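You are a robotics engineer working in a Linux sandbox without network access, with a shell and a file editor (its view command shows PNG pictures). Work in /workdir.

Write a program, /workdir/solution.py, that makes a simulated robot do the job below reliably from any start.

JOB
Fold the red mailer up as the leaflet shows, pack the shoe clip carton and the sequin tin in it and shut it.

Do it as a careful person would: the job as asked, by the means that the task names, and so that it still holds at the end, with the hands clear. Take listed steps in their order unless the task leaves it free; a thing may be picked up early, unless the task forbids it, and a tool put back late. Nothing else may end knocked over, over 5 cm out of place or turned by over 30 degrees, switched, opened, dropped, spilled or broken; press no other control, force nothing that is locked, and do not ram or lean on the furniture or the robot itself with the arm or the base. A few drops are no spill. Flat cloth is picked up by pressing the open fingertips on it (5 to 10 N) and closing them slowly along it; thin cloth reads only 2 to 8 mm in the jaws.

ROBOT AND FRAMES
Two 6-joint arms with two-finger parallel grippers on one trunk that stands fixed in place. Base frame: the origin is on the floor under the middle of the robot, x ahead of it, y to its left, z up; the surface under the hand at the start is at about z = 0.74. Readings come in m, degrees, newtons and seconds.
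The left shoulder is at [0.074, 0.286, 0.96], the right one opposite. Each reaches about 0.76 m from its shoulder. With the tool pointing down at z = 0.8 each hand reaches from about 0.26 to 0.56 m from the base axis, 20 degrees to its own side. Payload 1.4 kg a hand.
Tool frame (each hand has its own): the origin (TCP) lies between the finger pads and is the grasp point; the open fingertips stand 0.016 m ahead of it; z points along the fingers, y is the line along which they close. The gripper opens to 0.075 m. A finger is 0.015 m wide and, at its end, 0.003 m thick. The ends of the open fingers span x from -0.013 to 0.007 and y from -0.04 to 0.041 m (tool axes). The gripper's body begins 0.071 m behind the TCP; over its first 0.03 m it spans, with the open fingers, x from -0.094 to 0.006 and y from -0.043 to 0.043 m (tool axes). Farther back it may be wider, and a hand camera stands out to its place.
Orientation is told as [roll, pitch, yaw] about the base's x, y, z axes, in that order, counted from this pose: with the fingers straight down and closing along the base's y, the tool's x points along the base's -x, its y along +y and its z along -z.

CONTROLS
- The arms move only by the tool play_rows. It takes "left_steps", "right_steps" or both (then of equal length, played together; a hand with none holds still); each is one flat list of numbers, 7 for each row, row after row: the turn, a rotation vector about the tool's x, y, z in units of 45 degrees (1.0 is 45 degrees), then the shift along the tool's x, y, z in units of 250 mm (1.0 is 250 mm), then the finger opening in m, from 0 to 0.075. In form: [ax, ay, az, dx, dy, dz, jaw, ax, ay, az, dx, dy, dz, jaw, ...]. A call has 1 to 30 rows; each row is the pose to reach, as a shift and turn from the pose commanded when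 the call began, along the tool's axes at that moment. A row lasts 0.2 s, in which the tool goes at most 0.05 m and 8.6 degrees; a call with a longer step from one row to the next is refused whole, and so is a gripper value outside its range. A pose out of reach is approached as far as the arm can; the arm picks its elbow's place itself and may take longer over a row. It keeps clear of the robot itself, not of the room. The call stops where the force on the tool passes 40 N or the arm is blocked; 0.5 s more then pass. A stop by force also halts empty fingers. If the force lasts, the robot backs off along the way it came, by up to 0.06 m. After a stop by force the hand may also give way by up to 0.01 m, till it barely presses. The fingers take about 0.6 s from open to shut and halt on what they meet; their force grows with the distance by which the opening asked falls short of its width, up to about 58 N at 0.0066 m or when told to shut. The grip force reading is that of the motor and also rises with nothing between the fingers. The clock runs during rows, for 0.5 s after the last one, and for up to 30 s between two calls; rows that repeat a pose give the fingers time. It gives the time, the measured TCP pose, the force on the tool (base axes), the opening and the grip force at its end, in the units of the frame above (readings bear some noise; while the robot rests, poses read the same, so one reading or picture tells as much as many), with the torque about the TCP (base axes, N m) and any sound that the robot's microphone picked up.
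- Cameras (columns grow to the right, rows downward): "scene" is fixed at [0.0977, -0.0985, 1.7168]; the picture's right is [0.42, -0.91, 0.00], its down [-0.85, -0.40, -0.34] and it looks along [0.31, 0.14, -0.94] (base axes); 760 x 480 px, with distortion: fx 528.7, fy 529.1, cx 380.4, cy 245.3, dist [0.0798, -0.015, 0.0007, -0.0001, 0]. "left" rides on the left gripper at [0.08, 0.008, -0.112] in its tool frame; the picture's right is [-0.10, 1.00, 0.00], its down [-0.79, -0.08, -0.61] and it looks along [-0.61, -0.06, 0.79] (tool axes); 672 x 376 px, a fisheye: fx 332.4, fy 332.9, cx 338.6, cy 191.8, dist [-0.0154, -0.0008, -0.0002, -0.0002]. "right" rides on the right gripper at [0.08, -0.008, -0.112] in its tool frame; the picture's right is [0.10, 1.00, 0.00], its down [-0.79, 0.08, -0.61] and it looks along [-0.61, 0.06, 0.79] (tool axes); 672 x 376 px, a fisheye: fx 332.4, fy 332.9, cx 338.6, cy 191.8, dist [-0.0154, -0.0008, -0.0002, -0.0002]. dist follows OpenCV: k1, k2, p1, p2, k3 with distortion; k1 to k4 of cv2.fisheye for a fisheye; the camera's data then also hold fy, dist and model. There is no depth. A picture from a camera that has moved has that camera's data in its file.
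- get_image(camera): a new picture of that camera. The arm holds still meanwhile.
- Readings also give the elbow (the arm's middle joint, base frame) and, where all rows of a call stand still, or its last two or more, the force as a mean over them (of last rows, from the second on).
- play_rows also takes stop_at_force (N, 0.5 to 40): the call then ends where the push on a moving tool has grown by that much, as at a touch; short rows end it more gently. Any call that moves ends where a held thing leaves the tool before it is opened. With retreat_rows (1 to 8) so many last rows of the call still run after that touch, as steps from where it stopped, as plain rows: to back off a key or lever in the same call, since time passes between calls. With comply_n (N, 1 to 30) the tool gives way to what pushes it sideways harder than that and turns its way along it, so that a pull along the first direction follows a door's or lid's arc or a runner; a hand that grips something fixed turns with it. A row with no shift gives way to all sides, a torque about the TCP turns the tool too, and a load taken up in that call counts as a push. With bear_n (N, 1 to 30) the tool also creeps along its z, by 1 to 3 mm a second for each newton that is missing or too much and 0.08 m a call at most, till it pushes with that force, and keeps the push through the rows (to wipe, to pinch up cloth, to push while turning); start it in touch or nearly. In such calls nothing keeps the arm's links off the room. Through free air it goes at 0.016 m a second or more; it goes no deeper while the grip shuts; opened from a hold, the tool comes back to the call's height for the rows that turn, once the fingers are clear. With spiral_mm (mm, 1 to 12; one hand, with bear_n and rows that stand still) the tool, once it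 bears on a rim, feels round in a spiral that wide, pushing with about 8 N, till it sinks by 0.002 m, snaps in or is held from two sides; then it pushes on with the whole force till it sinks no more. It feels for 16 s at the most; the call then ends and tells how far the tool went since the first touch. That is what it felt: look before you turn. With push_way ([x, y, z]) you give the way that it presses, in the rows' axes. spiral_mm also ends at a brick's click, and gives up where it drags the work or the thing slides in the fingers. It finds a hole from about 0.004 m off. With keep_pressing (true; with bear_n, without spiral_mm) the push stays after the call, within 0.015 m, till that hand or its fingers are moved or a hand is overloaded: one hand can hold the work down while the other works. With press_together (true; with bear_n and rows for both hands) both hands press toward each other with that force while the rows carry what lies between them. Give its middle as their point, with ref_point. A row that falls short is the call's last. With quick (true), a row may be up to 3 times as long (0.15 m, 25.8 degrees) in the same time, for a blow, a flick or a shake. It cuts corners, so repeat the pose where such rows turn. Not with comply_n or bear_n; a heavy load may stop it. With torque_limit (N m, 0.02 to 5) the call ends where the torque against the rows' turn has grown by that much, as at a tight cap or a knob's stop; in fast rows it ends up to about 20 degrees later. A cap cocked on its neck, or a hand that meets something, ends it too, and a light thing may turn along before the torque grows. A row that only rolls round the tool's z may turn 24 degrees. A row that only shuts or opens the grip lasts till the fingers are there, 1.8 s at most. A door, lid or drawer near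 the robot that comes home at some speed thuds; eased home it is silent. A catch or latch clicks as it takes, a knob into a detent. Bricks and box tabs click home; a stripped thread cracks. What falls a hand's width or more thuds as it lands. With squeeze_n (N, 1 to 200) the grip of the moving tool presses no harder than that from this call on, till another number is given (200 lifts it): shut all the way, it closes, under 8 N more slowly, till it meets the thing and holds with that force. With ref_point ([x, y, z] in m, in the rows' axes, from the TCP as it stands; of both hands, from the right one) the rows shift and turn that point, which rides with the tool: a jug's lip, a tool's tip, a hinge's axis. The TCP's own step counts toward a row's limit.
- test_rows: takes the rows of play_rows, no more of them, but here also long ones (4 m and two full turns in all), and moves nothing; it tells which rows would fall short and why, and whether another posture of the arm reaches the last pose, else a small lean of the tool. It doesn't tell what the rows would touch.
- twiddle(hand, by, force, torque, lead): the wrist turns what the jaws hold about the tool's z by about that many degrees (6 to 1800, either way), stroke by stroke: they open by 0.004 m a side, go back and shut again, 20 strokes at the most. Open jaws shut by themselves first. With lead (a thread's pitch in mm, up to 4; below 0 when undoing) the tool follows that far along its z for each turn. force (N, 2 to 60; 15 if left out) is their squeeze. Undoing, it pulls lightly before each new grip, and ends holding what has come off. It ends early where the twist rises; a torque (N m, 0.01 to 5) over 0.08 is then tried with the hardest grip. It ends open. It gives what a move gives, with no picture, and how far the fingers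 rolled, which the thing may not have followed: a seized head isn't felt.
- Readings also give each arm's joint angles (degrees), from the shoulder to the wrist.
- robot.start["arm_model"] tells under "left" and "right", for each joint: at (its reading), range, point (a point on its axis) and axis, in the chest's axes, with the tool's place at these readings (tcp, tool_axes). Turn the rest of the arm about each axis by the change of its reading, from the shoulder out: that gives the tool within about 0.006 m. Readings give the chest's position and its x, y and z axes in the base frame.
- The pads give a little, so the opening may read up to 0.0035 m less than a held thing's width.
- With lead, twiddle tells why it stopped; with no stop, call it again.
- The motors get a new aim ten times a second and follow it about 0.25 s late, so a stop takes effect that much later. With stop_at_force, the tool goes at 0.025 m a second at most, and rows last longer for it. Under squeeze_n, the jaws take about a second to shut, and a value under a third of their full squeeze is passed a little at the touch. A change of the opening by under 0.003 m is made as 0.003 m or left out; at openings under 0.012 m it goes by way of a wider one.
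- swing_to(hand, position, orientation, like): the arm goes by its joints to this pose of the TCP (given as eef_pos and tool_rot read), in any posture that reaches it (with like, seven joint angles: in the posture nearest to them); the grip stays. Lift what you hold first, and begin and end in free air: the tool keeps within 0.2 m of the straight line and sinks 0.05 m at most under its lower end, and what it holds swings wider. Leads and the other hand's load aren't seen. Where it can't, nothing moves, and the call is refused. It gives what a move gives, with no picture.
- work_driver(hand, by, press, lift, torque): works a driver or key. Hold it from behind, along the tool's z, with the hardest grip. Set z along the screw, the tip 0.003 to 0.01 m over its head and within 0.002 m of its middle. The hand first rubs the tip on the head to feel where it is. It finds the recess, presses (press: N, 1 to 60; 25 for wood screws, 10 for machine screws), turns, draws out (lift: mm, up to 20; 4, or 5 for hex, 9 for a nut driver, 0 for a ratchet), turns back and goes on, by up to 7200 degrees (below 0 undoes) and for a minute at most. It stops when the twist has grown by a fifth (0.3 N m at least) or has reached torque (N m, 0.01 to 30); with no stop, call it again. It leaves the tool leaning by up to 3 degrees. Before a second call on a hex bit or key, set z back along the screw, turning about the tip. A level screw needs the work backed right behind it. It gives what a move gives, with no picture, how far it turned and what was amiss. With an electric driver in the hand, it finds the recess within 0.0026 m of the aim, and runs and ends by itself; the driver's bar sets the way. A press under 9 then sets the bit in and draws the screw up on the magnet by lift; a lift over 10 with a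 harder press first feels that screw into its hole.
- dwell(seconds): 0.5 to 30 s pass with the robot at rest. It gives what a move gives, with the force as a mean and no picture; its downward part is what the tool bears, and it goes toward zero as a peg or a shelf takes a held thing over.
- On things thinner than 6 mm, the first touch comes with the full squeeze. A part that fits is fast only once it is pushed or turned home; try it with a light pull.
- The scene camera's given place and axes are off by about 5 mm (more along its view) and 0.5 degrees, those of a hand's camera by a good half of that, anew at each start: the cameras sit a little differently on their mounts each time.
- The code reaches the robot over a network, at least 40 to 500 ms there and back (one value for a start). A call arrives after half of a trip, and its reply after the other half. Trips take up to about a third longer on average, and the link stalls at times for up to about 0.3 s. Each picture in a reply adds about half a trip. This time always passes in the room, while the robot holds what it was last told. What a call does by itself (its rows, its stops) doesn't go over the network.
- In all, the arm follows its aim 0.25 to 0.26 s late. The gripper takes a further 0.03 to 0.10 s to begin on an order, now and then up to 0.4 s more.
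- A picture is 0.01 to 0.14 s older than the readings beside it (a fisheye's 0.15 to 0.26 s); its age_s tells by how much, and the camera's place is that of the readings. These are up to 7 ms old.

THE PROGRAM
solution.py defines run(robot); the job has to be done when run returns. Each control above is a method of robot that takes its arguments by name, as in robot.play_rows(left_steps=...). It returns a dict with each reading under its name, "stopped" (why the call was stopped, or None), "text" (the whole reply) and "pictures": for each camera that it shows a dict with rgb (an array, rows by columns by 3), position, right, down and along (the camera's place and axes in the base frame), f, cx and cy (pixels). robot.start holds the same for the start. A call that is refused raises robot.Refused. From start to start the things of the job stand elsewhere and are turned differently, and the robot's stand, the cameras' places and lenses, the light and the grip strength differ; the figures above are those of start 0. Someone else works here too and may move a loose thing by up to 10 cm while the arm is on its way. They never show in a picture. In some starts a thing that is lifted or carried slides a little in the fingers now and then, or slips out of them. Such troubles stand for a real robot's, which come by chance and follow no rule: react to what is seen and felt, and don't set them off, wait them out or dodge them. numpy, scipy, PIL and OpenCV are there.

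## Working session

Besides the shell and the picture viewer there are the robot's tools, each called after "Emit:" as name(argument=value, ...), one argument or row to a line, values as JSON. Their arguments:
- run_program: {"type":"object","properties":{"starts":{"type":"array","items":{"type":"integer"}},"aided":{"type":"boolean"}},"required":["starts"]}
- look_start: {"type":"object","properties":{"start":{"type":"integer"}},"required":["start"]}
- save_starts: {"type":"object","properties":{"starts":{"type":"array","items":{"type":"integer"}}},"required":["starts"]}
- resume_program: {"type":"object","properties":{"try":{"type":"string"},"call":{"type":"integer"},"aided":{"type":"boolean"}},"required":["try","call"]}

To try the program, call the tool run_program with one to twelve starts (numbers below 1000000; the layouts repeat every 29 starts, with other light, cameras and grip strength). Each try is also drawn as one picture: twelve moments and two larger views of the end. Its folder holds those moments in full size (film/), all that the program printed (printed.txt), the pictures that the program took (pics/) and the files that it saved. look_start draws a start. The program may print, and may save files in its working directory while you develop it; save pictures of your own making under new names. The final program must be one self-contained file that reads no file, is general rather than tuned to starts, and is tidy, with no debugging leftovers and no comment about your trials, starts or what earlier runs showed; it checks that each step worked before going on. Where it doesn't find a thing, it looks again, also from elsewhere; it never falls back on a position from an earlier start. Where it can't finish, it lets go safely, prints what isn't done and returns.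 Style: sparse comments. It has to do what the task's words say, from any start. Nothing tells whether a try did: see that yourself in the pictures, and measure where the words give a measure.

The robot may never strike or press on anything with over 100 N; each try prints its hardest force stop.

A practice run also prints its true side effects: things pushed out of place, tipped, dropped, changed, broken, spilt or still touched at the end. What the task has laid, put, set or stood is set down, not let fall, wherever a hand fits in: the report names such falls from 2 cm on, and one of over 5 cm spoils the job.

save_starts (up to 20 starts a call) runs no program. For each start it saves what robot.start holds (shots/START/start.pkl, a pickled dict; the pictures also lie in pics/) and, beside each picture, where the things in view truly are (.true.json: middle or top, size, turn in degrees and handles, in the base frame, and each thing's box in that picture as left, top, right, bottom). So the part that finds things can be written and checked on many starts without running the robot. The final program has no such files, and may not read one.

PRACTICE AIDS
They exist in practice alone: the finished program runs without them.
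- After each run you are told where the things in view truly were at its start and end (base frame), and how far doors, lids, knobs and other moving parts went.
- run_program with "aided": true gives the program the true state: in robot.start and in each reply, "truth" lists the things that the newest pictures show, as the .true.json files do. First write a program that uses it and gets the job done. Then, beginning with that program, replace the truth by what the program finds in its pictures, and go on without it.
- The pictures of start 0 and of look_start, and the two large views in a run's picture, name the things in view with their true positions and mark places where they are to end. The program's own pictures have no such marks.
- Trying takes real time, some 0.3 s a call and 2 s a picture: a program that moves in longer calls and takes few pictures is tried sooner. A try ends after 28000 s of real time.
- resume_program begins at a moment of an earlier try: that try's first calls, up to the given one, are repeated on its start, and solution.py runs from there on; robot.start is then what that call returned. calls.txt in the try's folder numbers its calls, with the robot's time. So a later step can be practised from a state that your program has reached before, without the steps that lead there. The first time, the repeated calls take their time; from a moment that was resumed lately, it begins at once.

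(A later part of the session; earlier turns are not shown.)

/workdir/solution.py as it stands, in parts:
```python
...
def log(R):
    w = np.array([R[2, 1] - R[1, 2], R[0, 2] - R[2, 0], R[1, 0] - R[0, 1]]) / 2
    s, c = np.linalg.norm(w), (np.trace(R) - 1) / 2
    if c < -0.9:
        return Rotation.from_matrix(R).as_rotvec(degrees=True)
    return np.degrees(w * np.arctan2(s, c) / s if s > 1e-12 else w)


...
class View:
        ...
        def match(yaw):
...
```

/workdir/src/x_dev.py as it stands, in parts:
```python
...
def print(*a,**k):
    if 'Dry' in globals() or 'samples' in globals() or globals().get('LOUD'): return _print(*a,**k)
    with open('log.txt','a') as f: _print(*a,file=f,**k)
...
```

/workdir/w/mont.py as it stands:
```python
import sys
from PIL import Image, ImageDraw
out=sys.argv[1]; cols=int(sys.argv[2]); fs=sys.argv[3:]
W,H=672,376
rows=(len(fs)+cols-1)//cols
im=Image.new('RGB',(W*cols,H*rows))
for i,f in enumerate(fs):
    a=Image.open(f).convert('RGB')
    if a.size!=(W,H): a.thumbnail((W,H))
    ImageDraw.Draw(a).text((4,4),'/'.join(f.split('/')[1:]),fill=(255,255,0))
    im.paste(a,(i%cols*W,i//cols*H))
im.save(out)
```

```bash
cd /workdir && for s in 128 130 131; do ls runs/104_start$s/pics | grep png | tail -14 | tr '\n' ' '; echo; cat runs/104_start$s/printed.txt | tail -4; tail -52 runs/104_start$s/calls.txt | awk '{printf "%s:%s:%s ", $1,$2,substr($4,1,2)}'; echo; ls runs/104_start$s/film | tr '\n' ' '; echo; done; grep -n "PANELS\b" -B2 -A40 src/b_vis.py | sed -n 1,86p
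```

```text
400_right.png 401_scene.png 434_left.png 435_right.png 436_scene.png 439_left.png 440_right.png 441_scene.png 446_left.png 447_right.png 448_scene.png 451_left.png 452_right.png 453_scene.png 
Done: raising the front and back walls.
Done: turning the ears in.
Backing off: the mailer cannot be made out.
Stopped: the mailer cannot be made out. Not done: folding the side walls; packing the carton and the tin; bending the wings and the tuck flap; shutting the lid.
362:740.8:dw 363:742.0:pl 364:744.6:pl 365:746.8:pl 366:748.2:pl 367:749.5:pl 368:751.3:pl 369:752.9:pl 370:754.7:pl 371:756.6:pl 372:759.2:pl 373:760.7:pl 374:762.3:pl 375:764.2:pl 376:766.0:pl 377:767.9:pl 378:770.5:pl 379:775.1:pl 380:777.0:pl 381:778.5:pl 382:780.0:pl 383:781.5:pl 384:783.1:pl 385:784.7:pl 386:786.8:pl 387:790.4:pl 388:795.1:pl 389:796.5:pl 390:796.7:ge 391:797.1:ge 392:797.4:ge 393:805.2:pl 394:807.8:pl 395:808.0:ge 396:808.3:ge 397:808.6:ge 398:815.8:sw 399:816.7:sw 400:819.3:pl 401:821.8:pl 402:822.1:ge 403:822.4:ge 404:822.7:ge 405:830.0:pl 406:832.6:pl 407:832.9:ge 408:833.2:ge 409:833.6:ge 410:840.4:sw 411:841.4:sw 412:843.9:pl 413:846.5:pl 
00_0s.png 01_44s.png 02_94s.png 03_138s.png 04_209s.png 05_304s.png 06_395s.png 07_469s.png 08_569s.png 09_687s.png 10_797s.png 11_847s.png 
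428_right.png 429_scene.png 464_left.png 465_right.png 466_scene.png 469_left.png 470_right.png 471_scene.png 476_left.png 477_right.png 478_scene.png 481_left.png 482_right.png 483_scene.png 
Done: raising the front and back walls.
Done: turning the ears in.
Backing off: the mailer cannot be made out.
Stopped: the mailer cannot be made out. Not done: folding the side walls; packing the carton and the tin; bending the wings and the tuck flap; shutting the lid.
392:734.4:pl 393:736.4:pl 394:737.6:pl 395:738.8:pl 396:740.4:pl 397:741.8:pl 398:743.0:pl 399:744.7:pl 400:747.1:pl 401:748.5:pl 402:749.9:pl 403:751.0:pl 404:753.1:pl 405:755.3:pl 406:757.7:pl 407:758.5:sw 408:763.2:pl 409:764.8:pl 410:766.2:pl 411:767.6:pl 412:769.0:pl 413:770.3:pl 414:771.7:pl 415:773.7:pl 416:777.2:pl 417:778.0:sw 418:782.8:pl 419:784.0:pl 420:784.0:ge 421:784.1:ge 422:784.3:ge 423:791.1:pl 424:793.5:pl 425:793.6:ge 426:793.7:ge 427:793.8:ge 428:800.8:sw 429:801.5:sw 430:804.0:pl 431:806.4:pl 432:806.5:ge 433:806.6:ge 434:806.7:ge 435:814.2:pl 436:816.6:pl 437:816.7:ge 438:816.8:ge 439:816.9:ge 440:823.8:sw 441:824.6:sw 442:827.0:pl 443:829.4:pl 
00_0s.png 01_43s.png 02_88s.png 03_142s.png 04_214s.png 05_310s.png 06_404s.png 07_454s.png 08_548s.png 09_680s.png 10_784s.png 11_829s.png 
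381_scene.png 384_left.png 396_left.png 397_right.png 398_scene.png 413_left.png 414_right.png 415_scene.png 453_left.png 454_right.png 455_scene.png 458_left.png 459_right.png 460_scene.png 
Done: raising the front and back walls.
Done: turning the ears in.
Backing off: a move was cut short.
Stopped: the mailer cannot be made out. Not done: folding the side walls; packing the carton and the tin; bending the wings and the tuck flap; shutting the lid.
370:704.4:pl 371:704.5:ge 372:704.6:ge 373:704.8:ge 374:710.0:pl 375:711.8:pl 376:713.6:pl 377:714.7:dw 378:716.0:pl 379:718.7:pl 380:720.7:pl 381:721.9:pl 382:723.1:pl 383:724.8:pl 384:726.2:pl 385:727.4:pl 386:728.6:pl 387:731.6:pl 388:733.0:pl 389:735.1:pl 390:737.0:pl 391:738.6:pl 392:740.2:pl 393:742.5:pl 394:743.3:sw 395:747.8:pl 396:749.9:pl 397:751.3:pl 398:752.7:pl 399:754.3:pl 400:755.9:pl 401:757.3:pl 402:759.3:pl 403:762.7:pl 404:763.5:sw 405:768.1:pl 406:768.9:sw 407:769.7:sw 408:770.9:pl 409:772.1:pl 410:772.2:ge 411:772.4:ge 412:772.5:ge 413:779.8:pl 414:782.2:pl 415:782.3:ge 416:782.5:ge 417:782.6:ge 418:791.2:sw 419:792.0:sw 420:794.5:pl 421:797.0:pl 
00_0s.png 01_43s.png 02_79s.png 03_119s.png 04_196s.png 05_278s.png 06_359s.png 07_448s.png 08_531s.png 09_637s.png 10_705s.png 11_797s.png 
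56-
57-
58:PANELS = make_panels()
59:CREASES = list(PANELS)[1:]
60-
61-
62-def unfold(place, angles):
63-    """The pose (R, t) of every panel, for the base's place (x, y, yaw) and the creases' angles."""
64-    poses = {'base': (rot(Z, place[2]), np.array([place[0], place[1], TABLE + CARD / 2]))}
65-    for name, angle in zip(CREASES, angles):
66:        panel = PANELS[name]
67-        R, t = poses[panel.parent]
68-        turned = R @ rot(panel.axis, angle)
69-        poses[name] = turned, t + (R - turned) @ panel.pivot
70-    return poses
71-
72-
73-def hand_hulls(p, R, jaw, side):
74-    """Convex parts of a hand, as corner points."""
75-    def block(xs, ys, zs):
76-        return [(x, y, z) for x in xs for y in ys for z in zs]
77-
78-    parts = [block((-94, 6), (-43, 43), (-75, -96)), block((-73, -15), (-29, 29), (-96, -200)),
79-             block((64, 98), (8 * side - 16, 8 * side + 16), (-122, -156)) + block((0,), (-10, 10), (-125, -145))]
80-    for s in (-1, 1):
81-        y = s * jaw / 2
82-        parts.append(block((-5, 6), (y, y + 3 * s), (0,)) + block((-50, 6), (y, y + 11 * s), (-40,))
83-                     + block((-80, 6), (y, y + 22 * s), (-65, -75)))
84-    return [p + np.array(part) @ R.T for part in parts]
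85-
86-
87-class View:
88-    APEX = np.array([[6.0, -39.6, -0.2], [6.0, 39.6, -0.2]])
89-
90-    def __init__(self, picture, arm=None):
91-        self.data, self.arm, self.rgb = picture, arm, picture['rgb']
92-        if arm:
93-            self.q, self.width = arm.q - PLAY * arm.lead, arm.width
94-        self.given = np.array(picture['position']) * 1e3, Rotation.from_matrix(
95-            np.array([picture['right'], picture['down'], picture['along']]).T).as_matrix()
96-        image = self.rgb.astype(np.float32) + 6
97-        self.redness = np.clip(3 * (0.72 - image[..., 1] / image[..., 0]), 0, 1)
98-        self.colour = np.log(image)
99-        self.light = self.colour[..., 0].copy()
100-        wooden = (image[..., 0] > 1.25 * image[..., 2]) & (image[..., 0] > 70)
101-        self.evidence = np.where(self.redness > 0.6, 1, np.where(wooden, -1, -0.3)).astype(np.float32)
102-
103-    def camera(self, errors):
104-        if self.arm:
105-            return self.arm.camera(*self.arm.pose(self.q, errors), errors)
106-        return self.given[0] + errors[:3], exp(errors[3:]) @ self.given[1]
--
172-    def overlap(self, poses):
173-        """How many square millimetres of the mailer's outline fall on red, less those that do not."""
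174:        contours = [PANELS[name].contour @ R.T + t for name, (R, t) in poses.items()]
175-        pixels = (8 * self.project(np.concatenate(contours))).astype(np.int32)
176-        mask = np.zeros(self.light.shape, np.uint8)
177-        for polygon in np.split(pixels, np.cumsum([len(c) for c in contours])[:-1]):
178-            cv2.fillPoly(mask, [polygon], 1, shift=3)
179-        return cv2.mean(self.evidence, mask)[0] * cv2.countNonZero(mask) * self.grain ** 2
180-
181-    def support(self, poses, names):
182-        """How many millimetres of these panels' edges are found, less some for those that are not."""
183-        _, uv, n, _, clear = self.edges(poses, names)
184-        found = self.contrast(uv, n, clear, np.arange(-2.5, 3)).max(1, initial=0)
185-        return 4 * ((np.minimum(2 * found, 1) - 0.4) * np.where(clear, 1, 0.4)).sum()
186-
187-    def spot(self, name, centre, span, floor=0.0):
188-        """The best match (score, x, y, yaw) for the carton or the tin within span of a place."""
189-        x, y = np.meshgrid(*(c + np.arange(-s - 80, s + 81, 2.0) for c, s in zip(centre, span * np.ones(2))), indexing='ij')
190-        uv = self.project(np.dstack([x, y, 0 * x + TABLE + floor + (9 if name == 'tin' else 14)])).astype(np.float32)
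191-        r, g, b = np.moveaxis(cv2.remap(self.colour, uv, None, cv2.INTER_LINEAR), -1, 0)
192-        seen = (cv2.remap(self.covered, uv, None, cv2.INTER_LINEAR, borderValue=1) == 0) & (np.maximum(r, b) > 3.4)
193-        wood = seen & (r - b > 0.2) & (r - g < 0.45)
194-        if wood.sum() < 300:
195-            return 0, *centre[:2], 0
196-        blur, weight = partial(cv2.blur, ksize=(201, 201)), np.float32(wood + 0.02)
197-        warm, gold, bright = (f - blur(np.where(wood, f, np.median(f[wood])) * weight) / blur(weight) for f in (r - b, g - b, g))
198-        pale, blue, yellow, lit = (np.clip(f, 0, 1) * seen for f in (
199-            np.minimum(-gold / 0.1 - 0.5, 3 - (r - g) / 0.2), -warm / 0.3 - 1.8, gold / 0.2, 2 + bright / 0.25))
200-        slope = np.hypot(x - self.c[0], y - self.c[1]) / (self.c[2] - TABLE)
201-        u, v = np.mgrid[-76:77:2, -76:77:2]
202-
203-        def mean(image, region):
204-            return cv2.matchTemplate(np.float32(image), np.float32(region / region.sum()), cv2.TM_CCORR)
205-
```

```bash
cd /workdir; cat w/locks.py | head -30; ls -d runs/09[5-9]_* runs/10[0-3]_* | cut -d/ -f2 | tr '\n' ' '; echo; python w/locks.py 103 | cut -c1-230; sed -n 1,56p src/b_vis.py
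```

```text
import sys,re,glob
for d in sorted(glob.glob('runs/%s_start*'%sys.argv[1])):
    cur=None; A={}
    for l in open(d+'/log.txt'):
        if '|' not in l: continue
        head,news=l.split('|',1)
        for k,v in re.findall(r'\b([lr][oti])(-?\d+)',news): A[k]=int(v)
        m=re.match(r'#(\d+) (\w+) ([lr])\[(.*?)\]e\[(.*?)\](?: MISS\d+)?(?: w([\d.]+))?',head)
        if not m: continue
        n,f,s,p,e,w=m.groups()
        if f=='steady': 
            side='r' if s=='l' else 'l'; cur=[]; print('\n%s %s#%s hold w%s:'%(d[9:].replace('start','s'),side,n,w),end='')
        if f in('pinch_side','click_side') or (f=='roll_side' and s==side and p.split()[2] in('25','49')):
            print(' %s%s e(%s)%s %d/%d%s%s%s'%(f[0],int(n)%100,e,' w%.0f'%float(w) if w else '',A.get(side+'t',0),A.get(side+'i',0),' STOP'*('stopped' in news),' OOR'*('out of reach' in news),' CLICK'*('click' in news)),end=';')
print()
096_start10 096_start11 096_start13 096_start14 096_start15 096_start17 096_start6 096_start9 097_start17 098_start17 099_start17 100_start18 100_start19 100_start20 100_start22 100_start23 100_start24 100_start25 100_start27 100_start28 101_start19 102_start19 103_start29 103_start30 103_start31 103_start32 103_start33 103_start34 103_start36 103_start37 103_start41 103_start45 103_start50 103_start55 

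s29 l#338 hold w2.4: r48 e(-3 -2 -5) 70/53; r51 e(-5 -4 -4) 76/95; p52 e(-3 -4 0) 74/95; p53 e(-3 -1 0) 69/111; p57 e(-4 -1 0) w10 73/107; p58 e(-3 -2 0) w12 75/105; p59 e(-2 -5 0) w14 75/105; p60 e(-2 -5 0) w17 78/103; p62 e(-1 -
s29 r#448 hold w8.9: r58 e(-3 3 -8) 86/43; r61 e(-3 -1 0) w21 92/69; p62 e(-4 -1 4) 86/78; p63 e(-1 0 -1) 69/111 STOP; p68 e(-3 3 5) w10 76/104; p69 e(-1 -1 4) w12 80/100 CLICK; p70 e(-1 -2 4) w15 84/96; p71 e(-1 5 5) 84/96; p72 e
s30 l#334 hold w2.3: r44 e(-2 -3 -3) 70/54; r47 e(-3 -8 -4) 76/96; p48 e(-1 -7 0) 73/96; p49 e(-1 -5 0) 70/110; p53 e(-1 -5 0) w9 75/106; p54 e(-1 -6 0) w11 79/102; p55 e(-1 -6 0) w14 80/100 CLICK; p56 e(1 -8 -1) w17 82/98; p57 e(
s31 l#361 hold w2.2: r71 e(-2 -2 -4) 68/57; r74 e(-3 -3 -2) w10 68/111; p75 e(-2 -5 -1) 68/101; p76 e(-2 -2 -2) 68/112; p80 e(-2 -3 0) w9 71/110; p81 e(0 -4 0) w11 72/108; p82 e(1 -7 0) w13 74/106; p83 e(2 -11 -1) w16 77/103; p84 
s32 l#354 hold w2.2: r64 e(-1 -2 -1) 67/53; r67 e(-5 -6 -4) 77/94; p68 e(-2 -5 -1) 75/94; p69 e(-2 -2 -1) 68/112; p73 e(-3 -3 -1) w10 72/108; p74 e(-2 -4 -1) w12 75/105; p75 e(-2 -4 -1) w14 77/103; p76 e(-2 -4 -1) w17 79/101; p77 
s32 r#470 hold w9.0: r80 e(-3 2 -7) 92/32; r83 e(-2 -1 1) w21 92/70; p84 e(-2 -1 5) 87/76; p85 e(-1 0 -1) 70/111 STOP; p90 e(-2 2 5) w10 76/104; p91 e(-1 0 5) w12 82/98 CLICK; p92 e(-1 -1 5) w14 90/90; c19 e(0 -1 1) 93/87; c20 e(-
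s33 l#372 hold w2.3: r82 e(-3 -2 -4) 67/58; r85 e(-4 -9 -1) 84/82; p86 e(-3 -8 3) 84/82; p87 e(-2 -5 3) 70/110; p91 e(-2 -6 3) w10 76/104; p92 e(-1 -6 3) w11 81/100 CLICK; p93 e(0 -7 3) w14 85/96; p94 e(2 2 5) 85/96; p95 e(3 -2 0)
s34 l#383 hold w2.2: r93 e(-4 -4 -3) 70/51; r96 e(-5 -5 -4) 74/97; p97 e(-2 -4 0) 74/95; p98 e(-1 0 -1) 68/112; p2 e(-2 -2 0) w9 71/109; p3 e(-1 -3 -1) w12 73/107; p4 e(0 -5 -1) w14 75/105; p6 e(0 -5 -1) w20 78/103; p8 e(1 4 6) 74
s34 r#493 hold w8.9: r3 e(-4 3 -7) 91/35; r6 e(-5 -1 -1) w21 89/74; p7 e(-5 0 2) 83/82; p8 e(1 1 -1) 78/102 STOP; p13 e(-3 3 1) w10 81/100 CLICK; p14 e(-3 2 0) w12 83/97; c36 e(1 -1 2) 83/97; c38 e(0 -2 1) 85/94; c39 e(0 -3 0) 93/
s36 l#406 hold wNone: r16 e(-2 -2 -3) 69/54; r19 e(-4 -8 -4) 79/90; p20 e(-2 -5 0) 77/94; p21 e(-2 -3 0) 68/112; p25 e(-3 -4 0) w10 73/107; p26 e(-2 -4 0) w12 78/102; p27 e(-2 -4 0) w14 81/100 CLICK; p29 e(-2 5 4) 81/100; c52 e(-1
s37 l#369 hold w2.2: r79 e(-2 0 -3) 68/52; r82 e(-4 -5 -2) 82/86; p83 e(-3 -4 2) 82/86; p84 e(-2 -2 2) 68/112; p88 e(-2 -3 2) w9 73/107; p89 e(-2 -4 2) w12 79/102; p90 e(-2 -4 2) w14 80/102 CLICK; p91 e(-2 -5 2) w16 80/99; p92 e(1
s37 r#475 hold w9.0: r85 e(-3 2 -6) 89/36; r88 e(-4 -4 0) w21 94/68; p89 e(-4 -3 4) 88/76; p90 e(1 1 -1) 68/112 STOP; p95 e(-4 0 4) w10 74/106; p96 e(-4 -1 3) w12 81/100 CLICK; p97 e(-5 -1 3) w15 83/97; c20 e(1 -3 1) 83/96; c21 e(
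s41 l#357 hold wNone:
s41 l#359 hold w2.2: r69 e(-1 -1 -4) 69/54; r72 e(-3 -4 -5) 76/95; p73 e(-2 -4 -2) 76/95; p74 e(-2 -1 -2) 69/111; p78 e(-3 0 -1) w10 74/107; p79 e(0 -2 -1) w12 77/103; p80 e(1 -7 -1) w13 79/101; p81 e(1 -8 -1) w16 79/101 CLICK; p8
s45 l#324 hold w2.2: r34 e(-3 -1 -3) 69/55; r37 e(-4 -7 0) 79/90; p39 e(-3 -4 3) 69/111; p43 e(-4 -6 2) w9 74/107; p44 e(-3 -7 2) w11 78/102; p45 e(-3 -7 2) w13 80/100 CLICK; p46 e(-3 -8 2) w16 83/98; p47 e(1 4 7) 80/98; c68 e(-1 
s45 r#448 hold w8.8: r58 e(-4 3 -6) 80/45; r61 e(-4 -4 0) w21 94/67; p62 e(-4 -3 4) w20 90/73; p63 e(1 1 -1) 70/110 STOP; p68 e(-1 -3 1) w10 76/104; p69 e(-1 -4 1) w11 81/99 CLICK; p70 e(0 -4 1) w14 90/90; p71 e(2 4 4) 90/90; p72 
s50 l#364 hold w2.2: r74 e(-4 -5 -3) 67/52; r77 e(-5 -4 -2) w10 68/112; p78 e(0 1 -1) 71/105 STOP; p79 e(-2 -1 -2) 71/111; p84 e(-3 -2 -2) w10 74/106; p85 e(-3 -3 -2) w12 79/101; p86 e(-2 -6 -2) w14 79/101 CLICK; p87 e(-2 -6 -3) w
s50 r#473 hold w8.8: r83 e(-4 2 -8) 90/35; r86 e(-4 -3 -4) w23 94/68; p87 e(-5 -2 0) 82/84; p88 e(-5 2 0) 69/111; p92 e(-4 2 1) w10 76/105; p93 e(-1 -4 1) w11 80/100 CLICK; p94 e(1 -7 1) w14 88/93; p95 e(2 5 3) 88/93; p96 e(3 -1 2
s55 l#338 hold wNone: r48 e(-1 -1 -3) 67/55; r51 e(-2 -6 -1) 75/97; p52 e(-2 -6 2) 71/99; p53 e(-2 -4 1) 69/111; p57 e(-3 -5 2) w10 73/107; p58 e(-2 -7 2) w11 77/103; p59 e(-1 -7 1) w14 80/101 CLICK; p61 e(0 4 6) 80/101; p62 e(0 1
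s55 r#481 hold w8.8: r91 e(-5 2 -6) 79/48; r94 e(-6 -6 0) w20 94/66; p95 e(-5 -5 4) 91/72; p96 e(1 1 -1) 67/113 STOP; p97 e(-1 -2 3) w9 71/109; p1 e(-3 -2 2) w10 76/104; p2 e(-2 -3 2) w12 82/98 CLICK; p3 e(-2 -4 2) w14 90/91; p5 e


CARD = 2.7
STEPS = np.array([(1, 0, 0), (0, 1, 0), (0, 0, 0.5), (0.7, 0.7, 0), (0.7, -0.7, 0)])


class Panel:
    """One flat part of the blank: u runs toward the lid, v to the left."""

    def __init__(self, name, parent, pivot, outward, outline, cuts):
        self.name, self.parent = name, parent
        self.pivot = np.array([*pivot, 0.0])
        self.axis = np.cross([*outward, 0.0], Z)
        self.outline = np.array([[*p, 0.0] for p in outline])
        ends = np.roll(self.outline, -1, 0)
        along = ends - self.outline
        self.normals = np.cross(along, Z) / np.linalg.norm(along, axis=1)[:, None]
        self.normals *= np.sign(((self.outline - self.outline.mean(0)) * self.normals).sum(1))[:, None]
        points, normals, cut = [], [], []
        for a, d, n, kind in zip(self.outline, along, self.normals, cuts):
            count = int(np.linalg.norm(d) / 4) if kind != '-' else 0
            points += [a + d * (i + 0.5) / count for i in range(count)]
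            normals += [n] * count
            cut += [kind == 'c'] * count
        self.rim, self.rim_normals = np.reshape(points, (-1, 3)), np.reshape(normals, (-1, 3))
        self.cut = np.array(cut, bool)
        self.contour = np.concatenate([np.linspace(a, b, int(np.linalg.norm(b - a) / 40) + 1, endpoint=False)
                                       for a, b in zip(self.outline, ends)])


def make_panels():
    def both(half):
        return half + [(u, -v) for u, v in half[::-1]]

    panels = [
        Panel('base', None, (0, 0), (1, 0), both([(-51.5, 88.2), (51.5, 88.2)]), 'ffff'),
        Panel('front', 'base', (-51.5, 0), (-1, 0), both([(-110, 11), (-110, 85), (-51.5, 85)]), 'cfffc-'),
        Panel('back', 'base', (51.5, 0), (1, 0), both([(51.5, 85), (110.2, 85)]), 'ffff'),
        Panel('lid', 'back', (110.2, 0), (1, 0), both([(110.2, 77.2), (210, 77.2)]), 'fff-'),
        Panel('tuck', 'lid', (210, 0), (1, 0), both([(210, 72.4), (245, 72.1), (257, 65.3), (263, 52)]), 'ccccccc-')]
    for s, side in (1, 'left '), (-1, 'right '):
        def add(name, parent, v, outline, cuts):
            parent = parent if parent in ('base', 'front', 'back', 'lid') else side + parent
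            panels.append(Panel(side + name, parent, (0, s * v), (0, s), [(u, s * w) for u, w in outline], cuts))

        ear = [(54.5, 85), (55.8, 132.2), (92, 132.2), (106.7, 108), (108.2, 85)]
        add('front ear', 'front', 85, [(-u, v) for u, v in ear], 'cccc-')
        add('back ear', 'back', 85, ear, 'cccc-')
        add('outer', 'base', 88.2, [(-52.4, 88.2), (-52.4, 147.3), (52.4, 147.3), (52.4, 88.2)], 'cfc-')
        add('top', 'outer', 147.3, [(-48, 147.3), (-48, 154.1), (48, 154.1), (48, 147.3)], 'cfc-')
        add('inner', 'top', 154.1, [(-47.8, 154.1), (-45.8, 211.4), (-11, 211.4), (11, 211.4), (45.8, 211.4),
                                    (47.8, 154.1)], 'cc-cc-')
        add('wing', 'lid', 77.2, [(113, 77.2), (114, 82), (124, 101), (138, 116.8), (160, 126.5), (186, 126.5),
                                  (203, 77.2)], '-ccccc-')
    return {panel.name: panel for panel in panels}
```

```bash
cd /workdir && python w/mont.py w/m1.png 3 runs/104_start128/pics/399_left.png runs/104_start128/pics/434_left.png runs/104_start128/pics/435_right.png runs/104_start130/pics/427_left.png runs/104_start130/pics/464_left.png runs/104_start130/pics/465_right.png runs/104_start131/pics/413_left.png runs/104_start131/pics/453_left.png runs/104_start131/pics/454_right.png
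```

```text
(no output)
```

View /workdir/w/m1.png

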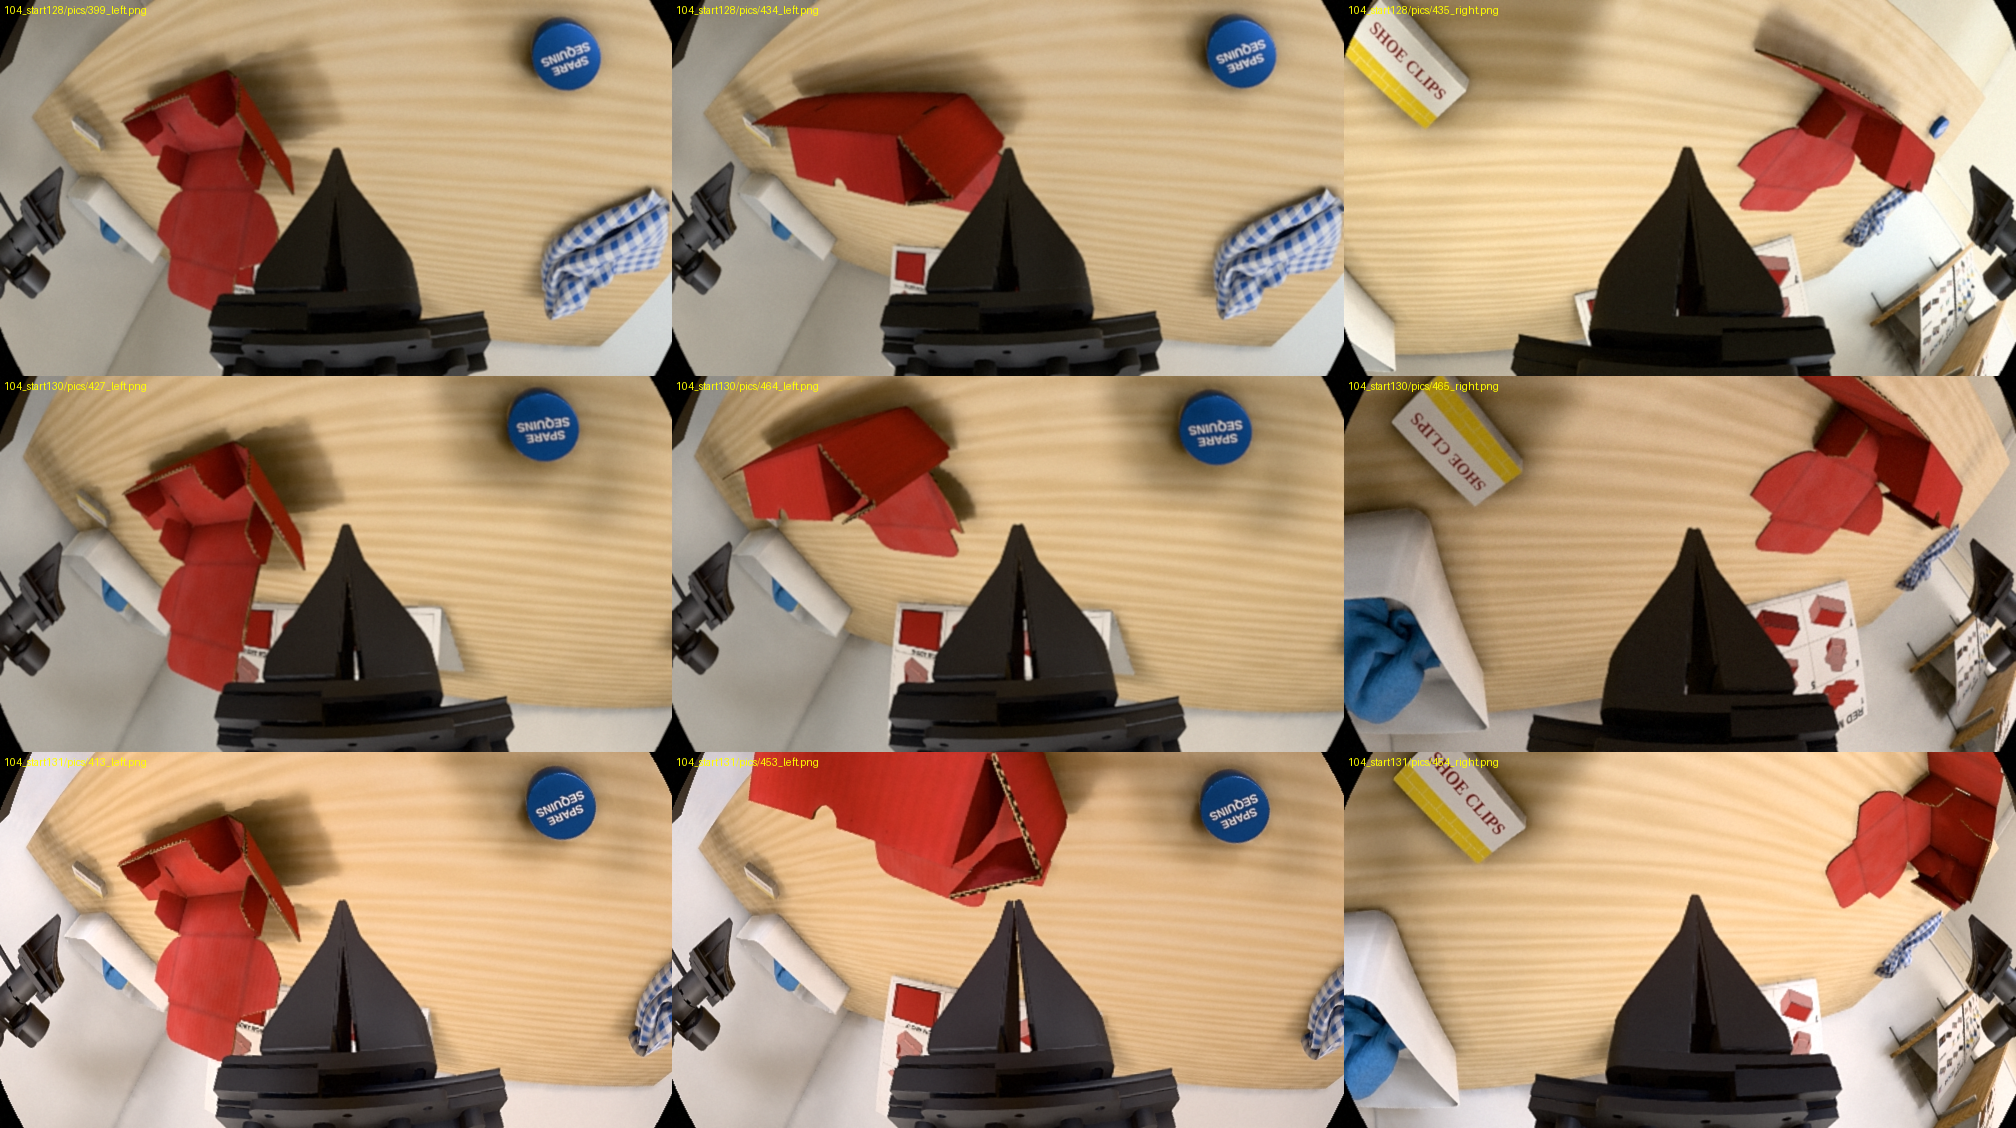

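```bash
cd /workdir && diff runs/103_start29/solution.py runs/104_start128/solution.py | grep -v "^<" | head -40; cat > w/locks2.py <<'E'
import sys,re,glob
for d in sorted(glob.glob('runs/096_start*')+glob.glob('runs/10[03]_start*')):
    A={}; out={}
    for l in open(d+'/log.txt'):
        if '|' not in l: continue
        head,news=l.split('|',1)
        for k,v in re.findall(r'\b([lr][oti])(-?\d+)',news): A[k]=int(v)
        m=re.match(r'#(\d+) (\w+) ([lr])\[(.*?)\]e\[(.*?)\](?: MISS\d+)?(?: w([\d.]+))?',head)
        if not m: continue
        n,f,s,p,e,w=m.groups()
        if f=='steady': side='r' if s=='l' else 'l'
        if f in('roll_side','pinch_side') and s==side:
            p=p.split()
            if f=='roll_side' and int(p[1])>85: continue
            out.setdefault(side,[]).append('%s%s%d/%d%s'%('|' if f=='pinch_side' and not any('|' in x for x in out[side]) else '', '(%s)'%','.join(e.split()[1:]) if p[2] in('49','36','25') else '',A.get(side+'t',0),A.get(side+'i',0),'C'*('click' in news)))
    for side in sys.argv[1]:
        if side in out: print(d[5:].replace('start',''),side,' '.join(out[side]))
E
python w/locks2.py l; python w/locks2.py r
```

```text
0a1
> """Folds the red mailer up, packs the shoe clip carton and the sequin tin in it and shuts it."""
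124d124
273c273
---
>             q, wanted[arm] = arm.q, []
275,276c275
---
>                 q = arm.solve(p, R, q)[0]
787,788c786,787
---
>         share, self.x[:], self.P = best
>         return share > 0
828,831d826
1597d1591
1598a1593
>         fresh = np.interp(rest, [10, 30], [1, 0])
1600a1596
>             # A fresh crease is stiff enough to pull the back wall and the lid forward.
1602c1598,1599
---
>             nod, give = fresh * vec(*keyed(t, (0, 0, 0), (30, 4, 6), (60, 4.5, 4), (90, 2.5, 2), (120, 0, 0)))
>             give -= np.interp(t, [90, 120, 160, 180], [0, 1, 6, 8])
1604c1601
---
>                            {'back': back + nod * moment / 160, 'lid': lid + give, name: t}, moment)
1634,1635c1631,1632
---
>         self.travel(arm, To(w.p + 42 * Z + 20 * Y, rot(Y, -6) @ w.R, 40))
>         self.go({arm: [To(w.p, w.R)]}, 12, hold=1)
1772,1885d1768
1887,1889c1770,1780
---
>     job = Job(robot)
>     stages = job.stages()
>     for i, (name, stage) in enumerate(stages):
>         try:
>             stage()
>         except (Failed, robot.Refused) as failure:
>             print('Stopped: %s. Not done: %s.' % (failure, '; '.join(left for left, _ in stages[i:])))
096_10 l 12/33 31/38 61/38 (-3,-2)68/53 (-3,-4)79/70 (-6,-2)79/90 |79/90 68/112 73/108 76/104 79/102 79/102C 81/99 81/99 81/99
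096_11 l 13/32 33/36 60/36 (-3,-2)68/50 (-3,-4)84/62 72/102 |72/98 69/111 74/106 79/101 81/99C 83/98 83/98 83/98
096_13 l 13/30 35/34 59/34 (-4,-4)70/51 (-2,-4)76/71 (-5,-4)74/96 |74/96 69/111 73/107 77/104 77/104 79/101 79/101C 82/99 82/99 80/99
096_14 l 11/32 26/40 50/43 (-3,-3)68/55 (-3,-4)81/67 (-8,-5)81/89 |76/92 68/112 73/107 78/102 80/100C 80/100 80/100
096_15 l 12/31 29/37 53/45 (-3,-4)68/55 (-3,-4)78/69 (-6,-2)76/95 |76/95 68/112 72/108 75/105 77/103 79/101 79/101C 79/101 79/101
096_17 l 13/32 34/37 60/37 (-1,-4)67/58 (-1,-5)78/71 (-4,-6)78/94 |72/96 69/111 74/106 77/103 80/101C 82/99 80/99 80/99 90/89
096_6 l 13/32 34/39 55/42 (-4,-5)68/57 (-1,-7)82/71 71/105 |71/100 68/112 74/106 79/102 79/102C 82/98 82/98 82/98
096_9 l 13/34 32/41 51/46 (-1,-4)65/60 (-2,-5)72/78 (-4,-6)76/94 |76/94 67/113 71/109 75/105 78/102 80/102C 80/100 80/100 80/100
100_18 l 11/38 20/52 23/81 (0,-5)19/108 (0,-5)19/131 (-5,2)33/131 |39/126 57/122 (1,-2)57/122 64/116 69/111 76/104 80/101C 80/101 80/101
100_19 l 11/30 24/39 44/51 (-4,-4)63/61 (-5,-6)72/77 (-8,-6)72/100 |70/110 70/110 72/108 73/108 75/105 77/104 73/106
100_20 l 11/30 29/37 54/39 (-1,-2)68/53 (-3,-3)75/72 (-5,0)73/99 |68/101 68/111 73/107 77/104 79/101 81/100C 82/100 80/100 80/100
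100_22 l 11/30 23/38 42/52 (-1,-2)65/58 (-4,-4)75/73 (-8,-4)75/95 |69/111 72/108 74/106 76/104 79/102 74/105
100_23 l 12/30 28/37 53/43 (-1,-4)67/58 (-3,-4)77/71 (-6,-5)77/94 |75/94 69/111 73/108 76/104 79/101 79/101C 82/99 76/103 76/103
100_24 l 12/29 32/35 56/37 (-4,-4)68/56 (-4,-5)79/72 (-9,-2)79/90 |79/90 68/112 73/107 76/104 79/102 79/102C 81/99 79/99 79/99
100_25 l 12/34 32/40 50/46 (-3,-5)70/55 (-2,-7)82/69 (-6,-2)82/86 |82/86 69/111 74/107 79/101C 79/101 79/101
100_27 l 12/31 34/37 58/40 (-4,-5)70/54 (-3,-4)77/71 (-6,-4)75/96 |73/100 70/110 73/107 75/105 77/103 79/101 79/101C 79/101 79/101
100_28 l 13/33 37/38 59/38 (-4,-4)70/52 (-3,-6)80/68 77/93 |77/93 68/112 71/109 75/106 78/103 78/101 75/104
103_29 l 14/33 36/37 58/37 (-2,-5)70/53 (-3,-5)79/66 (-4,-4)76/95 |74/95 69/111 73/107 75/105 75/105 78/103 78/103 74/105 74/105
103_30 l 11/29 29/37 54/42 (-3,-3)70/54 (-5,-4)76/74 (-8,-4)76/96 |73/96 70/110 75/106 79/102 80/100C 82/98 79/100
103_31 l 11/33 27/42 51/46 (-2,-4)68/57 (-3,-5)79/69 (-3,-2)68/111 |68/101 68/112 71/110 72/108 74/106 77/103 77/103 79/101 74/105 74/105
103_32 l 13/32 29/37 52/40 (-2,-1)67/53 (-4,-4)77/70 (-6,-4)77/94 |75/94 68/112 72/108 75/105 77/103 79/101 79/101C 79/101 79/101 79/101
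103_33 l 12/31 30/38 52/41 (-2,-4)67/58 (-3,-4)79/70 (-9,-1)84/82 |84/82 70/110 76/104 81/100C 85/96 85/96 85/96
103_34 l 14/32 36/34 62/34 (-4,-3)70/51 (-2,-5)79/69 (-5,-4)74/97 |74/95 68/112 71/109 73/107 75/105 78/103 74/105 74/105
103_36 l 13/31 35/35 60/39 (-2,-3)69/54 (-3,-5)76/74 (-8,-4)79/90 |77/94 68/112 73/107 78/102 81/100C 81/100
103_37 l 13/31 33/36 53/39 (0,-3)68/52 (-1,-6)78/70 (-5,-2)82/86 |82/86 68/112 73/107 79/102 80/102C 80/99 80/99 80/99
103_41 l 12/33 30/39 54/44 (-1,-4)69/54 (-2,-5)78/69 (-4,-5)76/95 |76/95 69/111 74/107 77/103 79/101 79/101C 82/98 78/101 78/101
103_45 l 12/30 33/35 57/40 (-1,-3)69/55 (-2,-4)81/68 (-7,0)79/90 |69/111 74/107 78/102 80/100C 83/98 80/98
103_50 l 13/32 33/36 61/38 (-5,-3)67/52 (-2,-4)83/65 (-4,-2)68/112 |71/105 71/111 74/106 79/101 79/101C 82/99 79/100 79/100
103_55 l 12/30 27/37 55/38 (-1,-3)67/55 (-2,-3)75/72 (-6,-1)75/97 |71/99 69/111 73/107 77/103 80/101C 80/101 80/101
096_10 r 25/34 49/34 67/34 (2,-7)92/33 (1,-5)98/45 (-2,2)94/68 |89/73 82/84 71/109 75/105 81/99C 88/92 88/92 88/92
096_13 r 26/34 50/34 67/32 (4,-8)95/32 (1,-6)98/46 (-2,1)92/69 |76/92 71/109 77/103 83/97C 91/90 91/90 91/90
096_6 r 23/36 48/36 63/36 (3,-6)86/39 (0,-6)98/45 (-2,0)92/70 |87/76 70/110 70/110 75/106 81/99C 85/96 85/96 85/96
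096_9 r 23/36 46/36 64/38 (3,-8)88/38 (2,-6)98/46 (-2,-3)92/70 |82/84 72/108 80/100C 82/98 82/98 82/98
100_18 r 16/43 36/47 54/47 (2,-7)78/47 (1,-7)95/51 (-3,1)95/64 |88/75 70/111 70/111 75/105 83/98C 90/90
100_22 r 18/37 38/37 58/39 (1,-6)86/39 (0,-5)98/44 (-4,0)94/67 |89/74 70/110 76/104 82/98C 89/92 89/92
100_25 r 25/35 45/35 64/35 (3,-6)89/36 (2,-3)98/46 (-1,3)94/67 |91/72 71/110 77/104 83/97C 86/94 86/94
100_27 r 27/32 53/32 69/31 (1,-6)93/31 (0,-5)98/46 (-3,1)92/70 |88/75 70/110 76/105 82/99C 89/91 89/91
100_28 r 25/34 52/34 70/34 (2,-6)90/34 (0,-5)98/45 (-2,1)94/68 |92/70 69/111 76/104 82/98C 87/94 87/94 87/94
103_29 r 22/39 41/41 57/43 (3,-8)86/43 (2,-6)98/46 (-1,0)92/69 |86/78 (0,-1)69/111 76/104 80/100C 84/96 84/96 84/96
103_32 r 28/34 52/34 69/32 (2,-7)92/32 (2,-4)98/45 (-1,1)92/70 |87/76 70/111 76/104 82/98C 90/90
103_34 r 28/35 46/35 65/35 (3,-7)91/35 (2,-6)98/44 (-1,-1)89/74 |83/82 78/102 81/100C 83/97
103_37 r 21/36 43/36 62/36 (2,-6)89/36 (-1,-5)98/44 (-4,0)94/68 |88/76 (1,-1)68/112 74/106 81/100C 83/97
103_45 r 15/44 34/45 53/45 (3,-6)80/45 (2,-6)98/51 (-4,0)94/67 |90/73 70/110 76/104 81/99C 90/90 90/90 90/90
103_50 r 27/35 45/35 62/35 (2,-8)90/35 (1,-5)98/45 (-3,-4)94/68 |82/84 69/111 76/105 80/100C 88/93 88/93 88/93
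103_55 r 14/42 31/48 52/48 (2,-6)79/48 (0,-6)94/54 (-6,0)94/66 |91/72 (1,-1)67/113 71/109 76/104 82/98C 90/91 90/91
```

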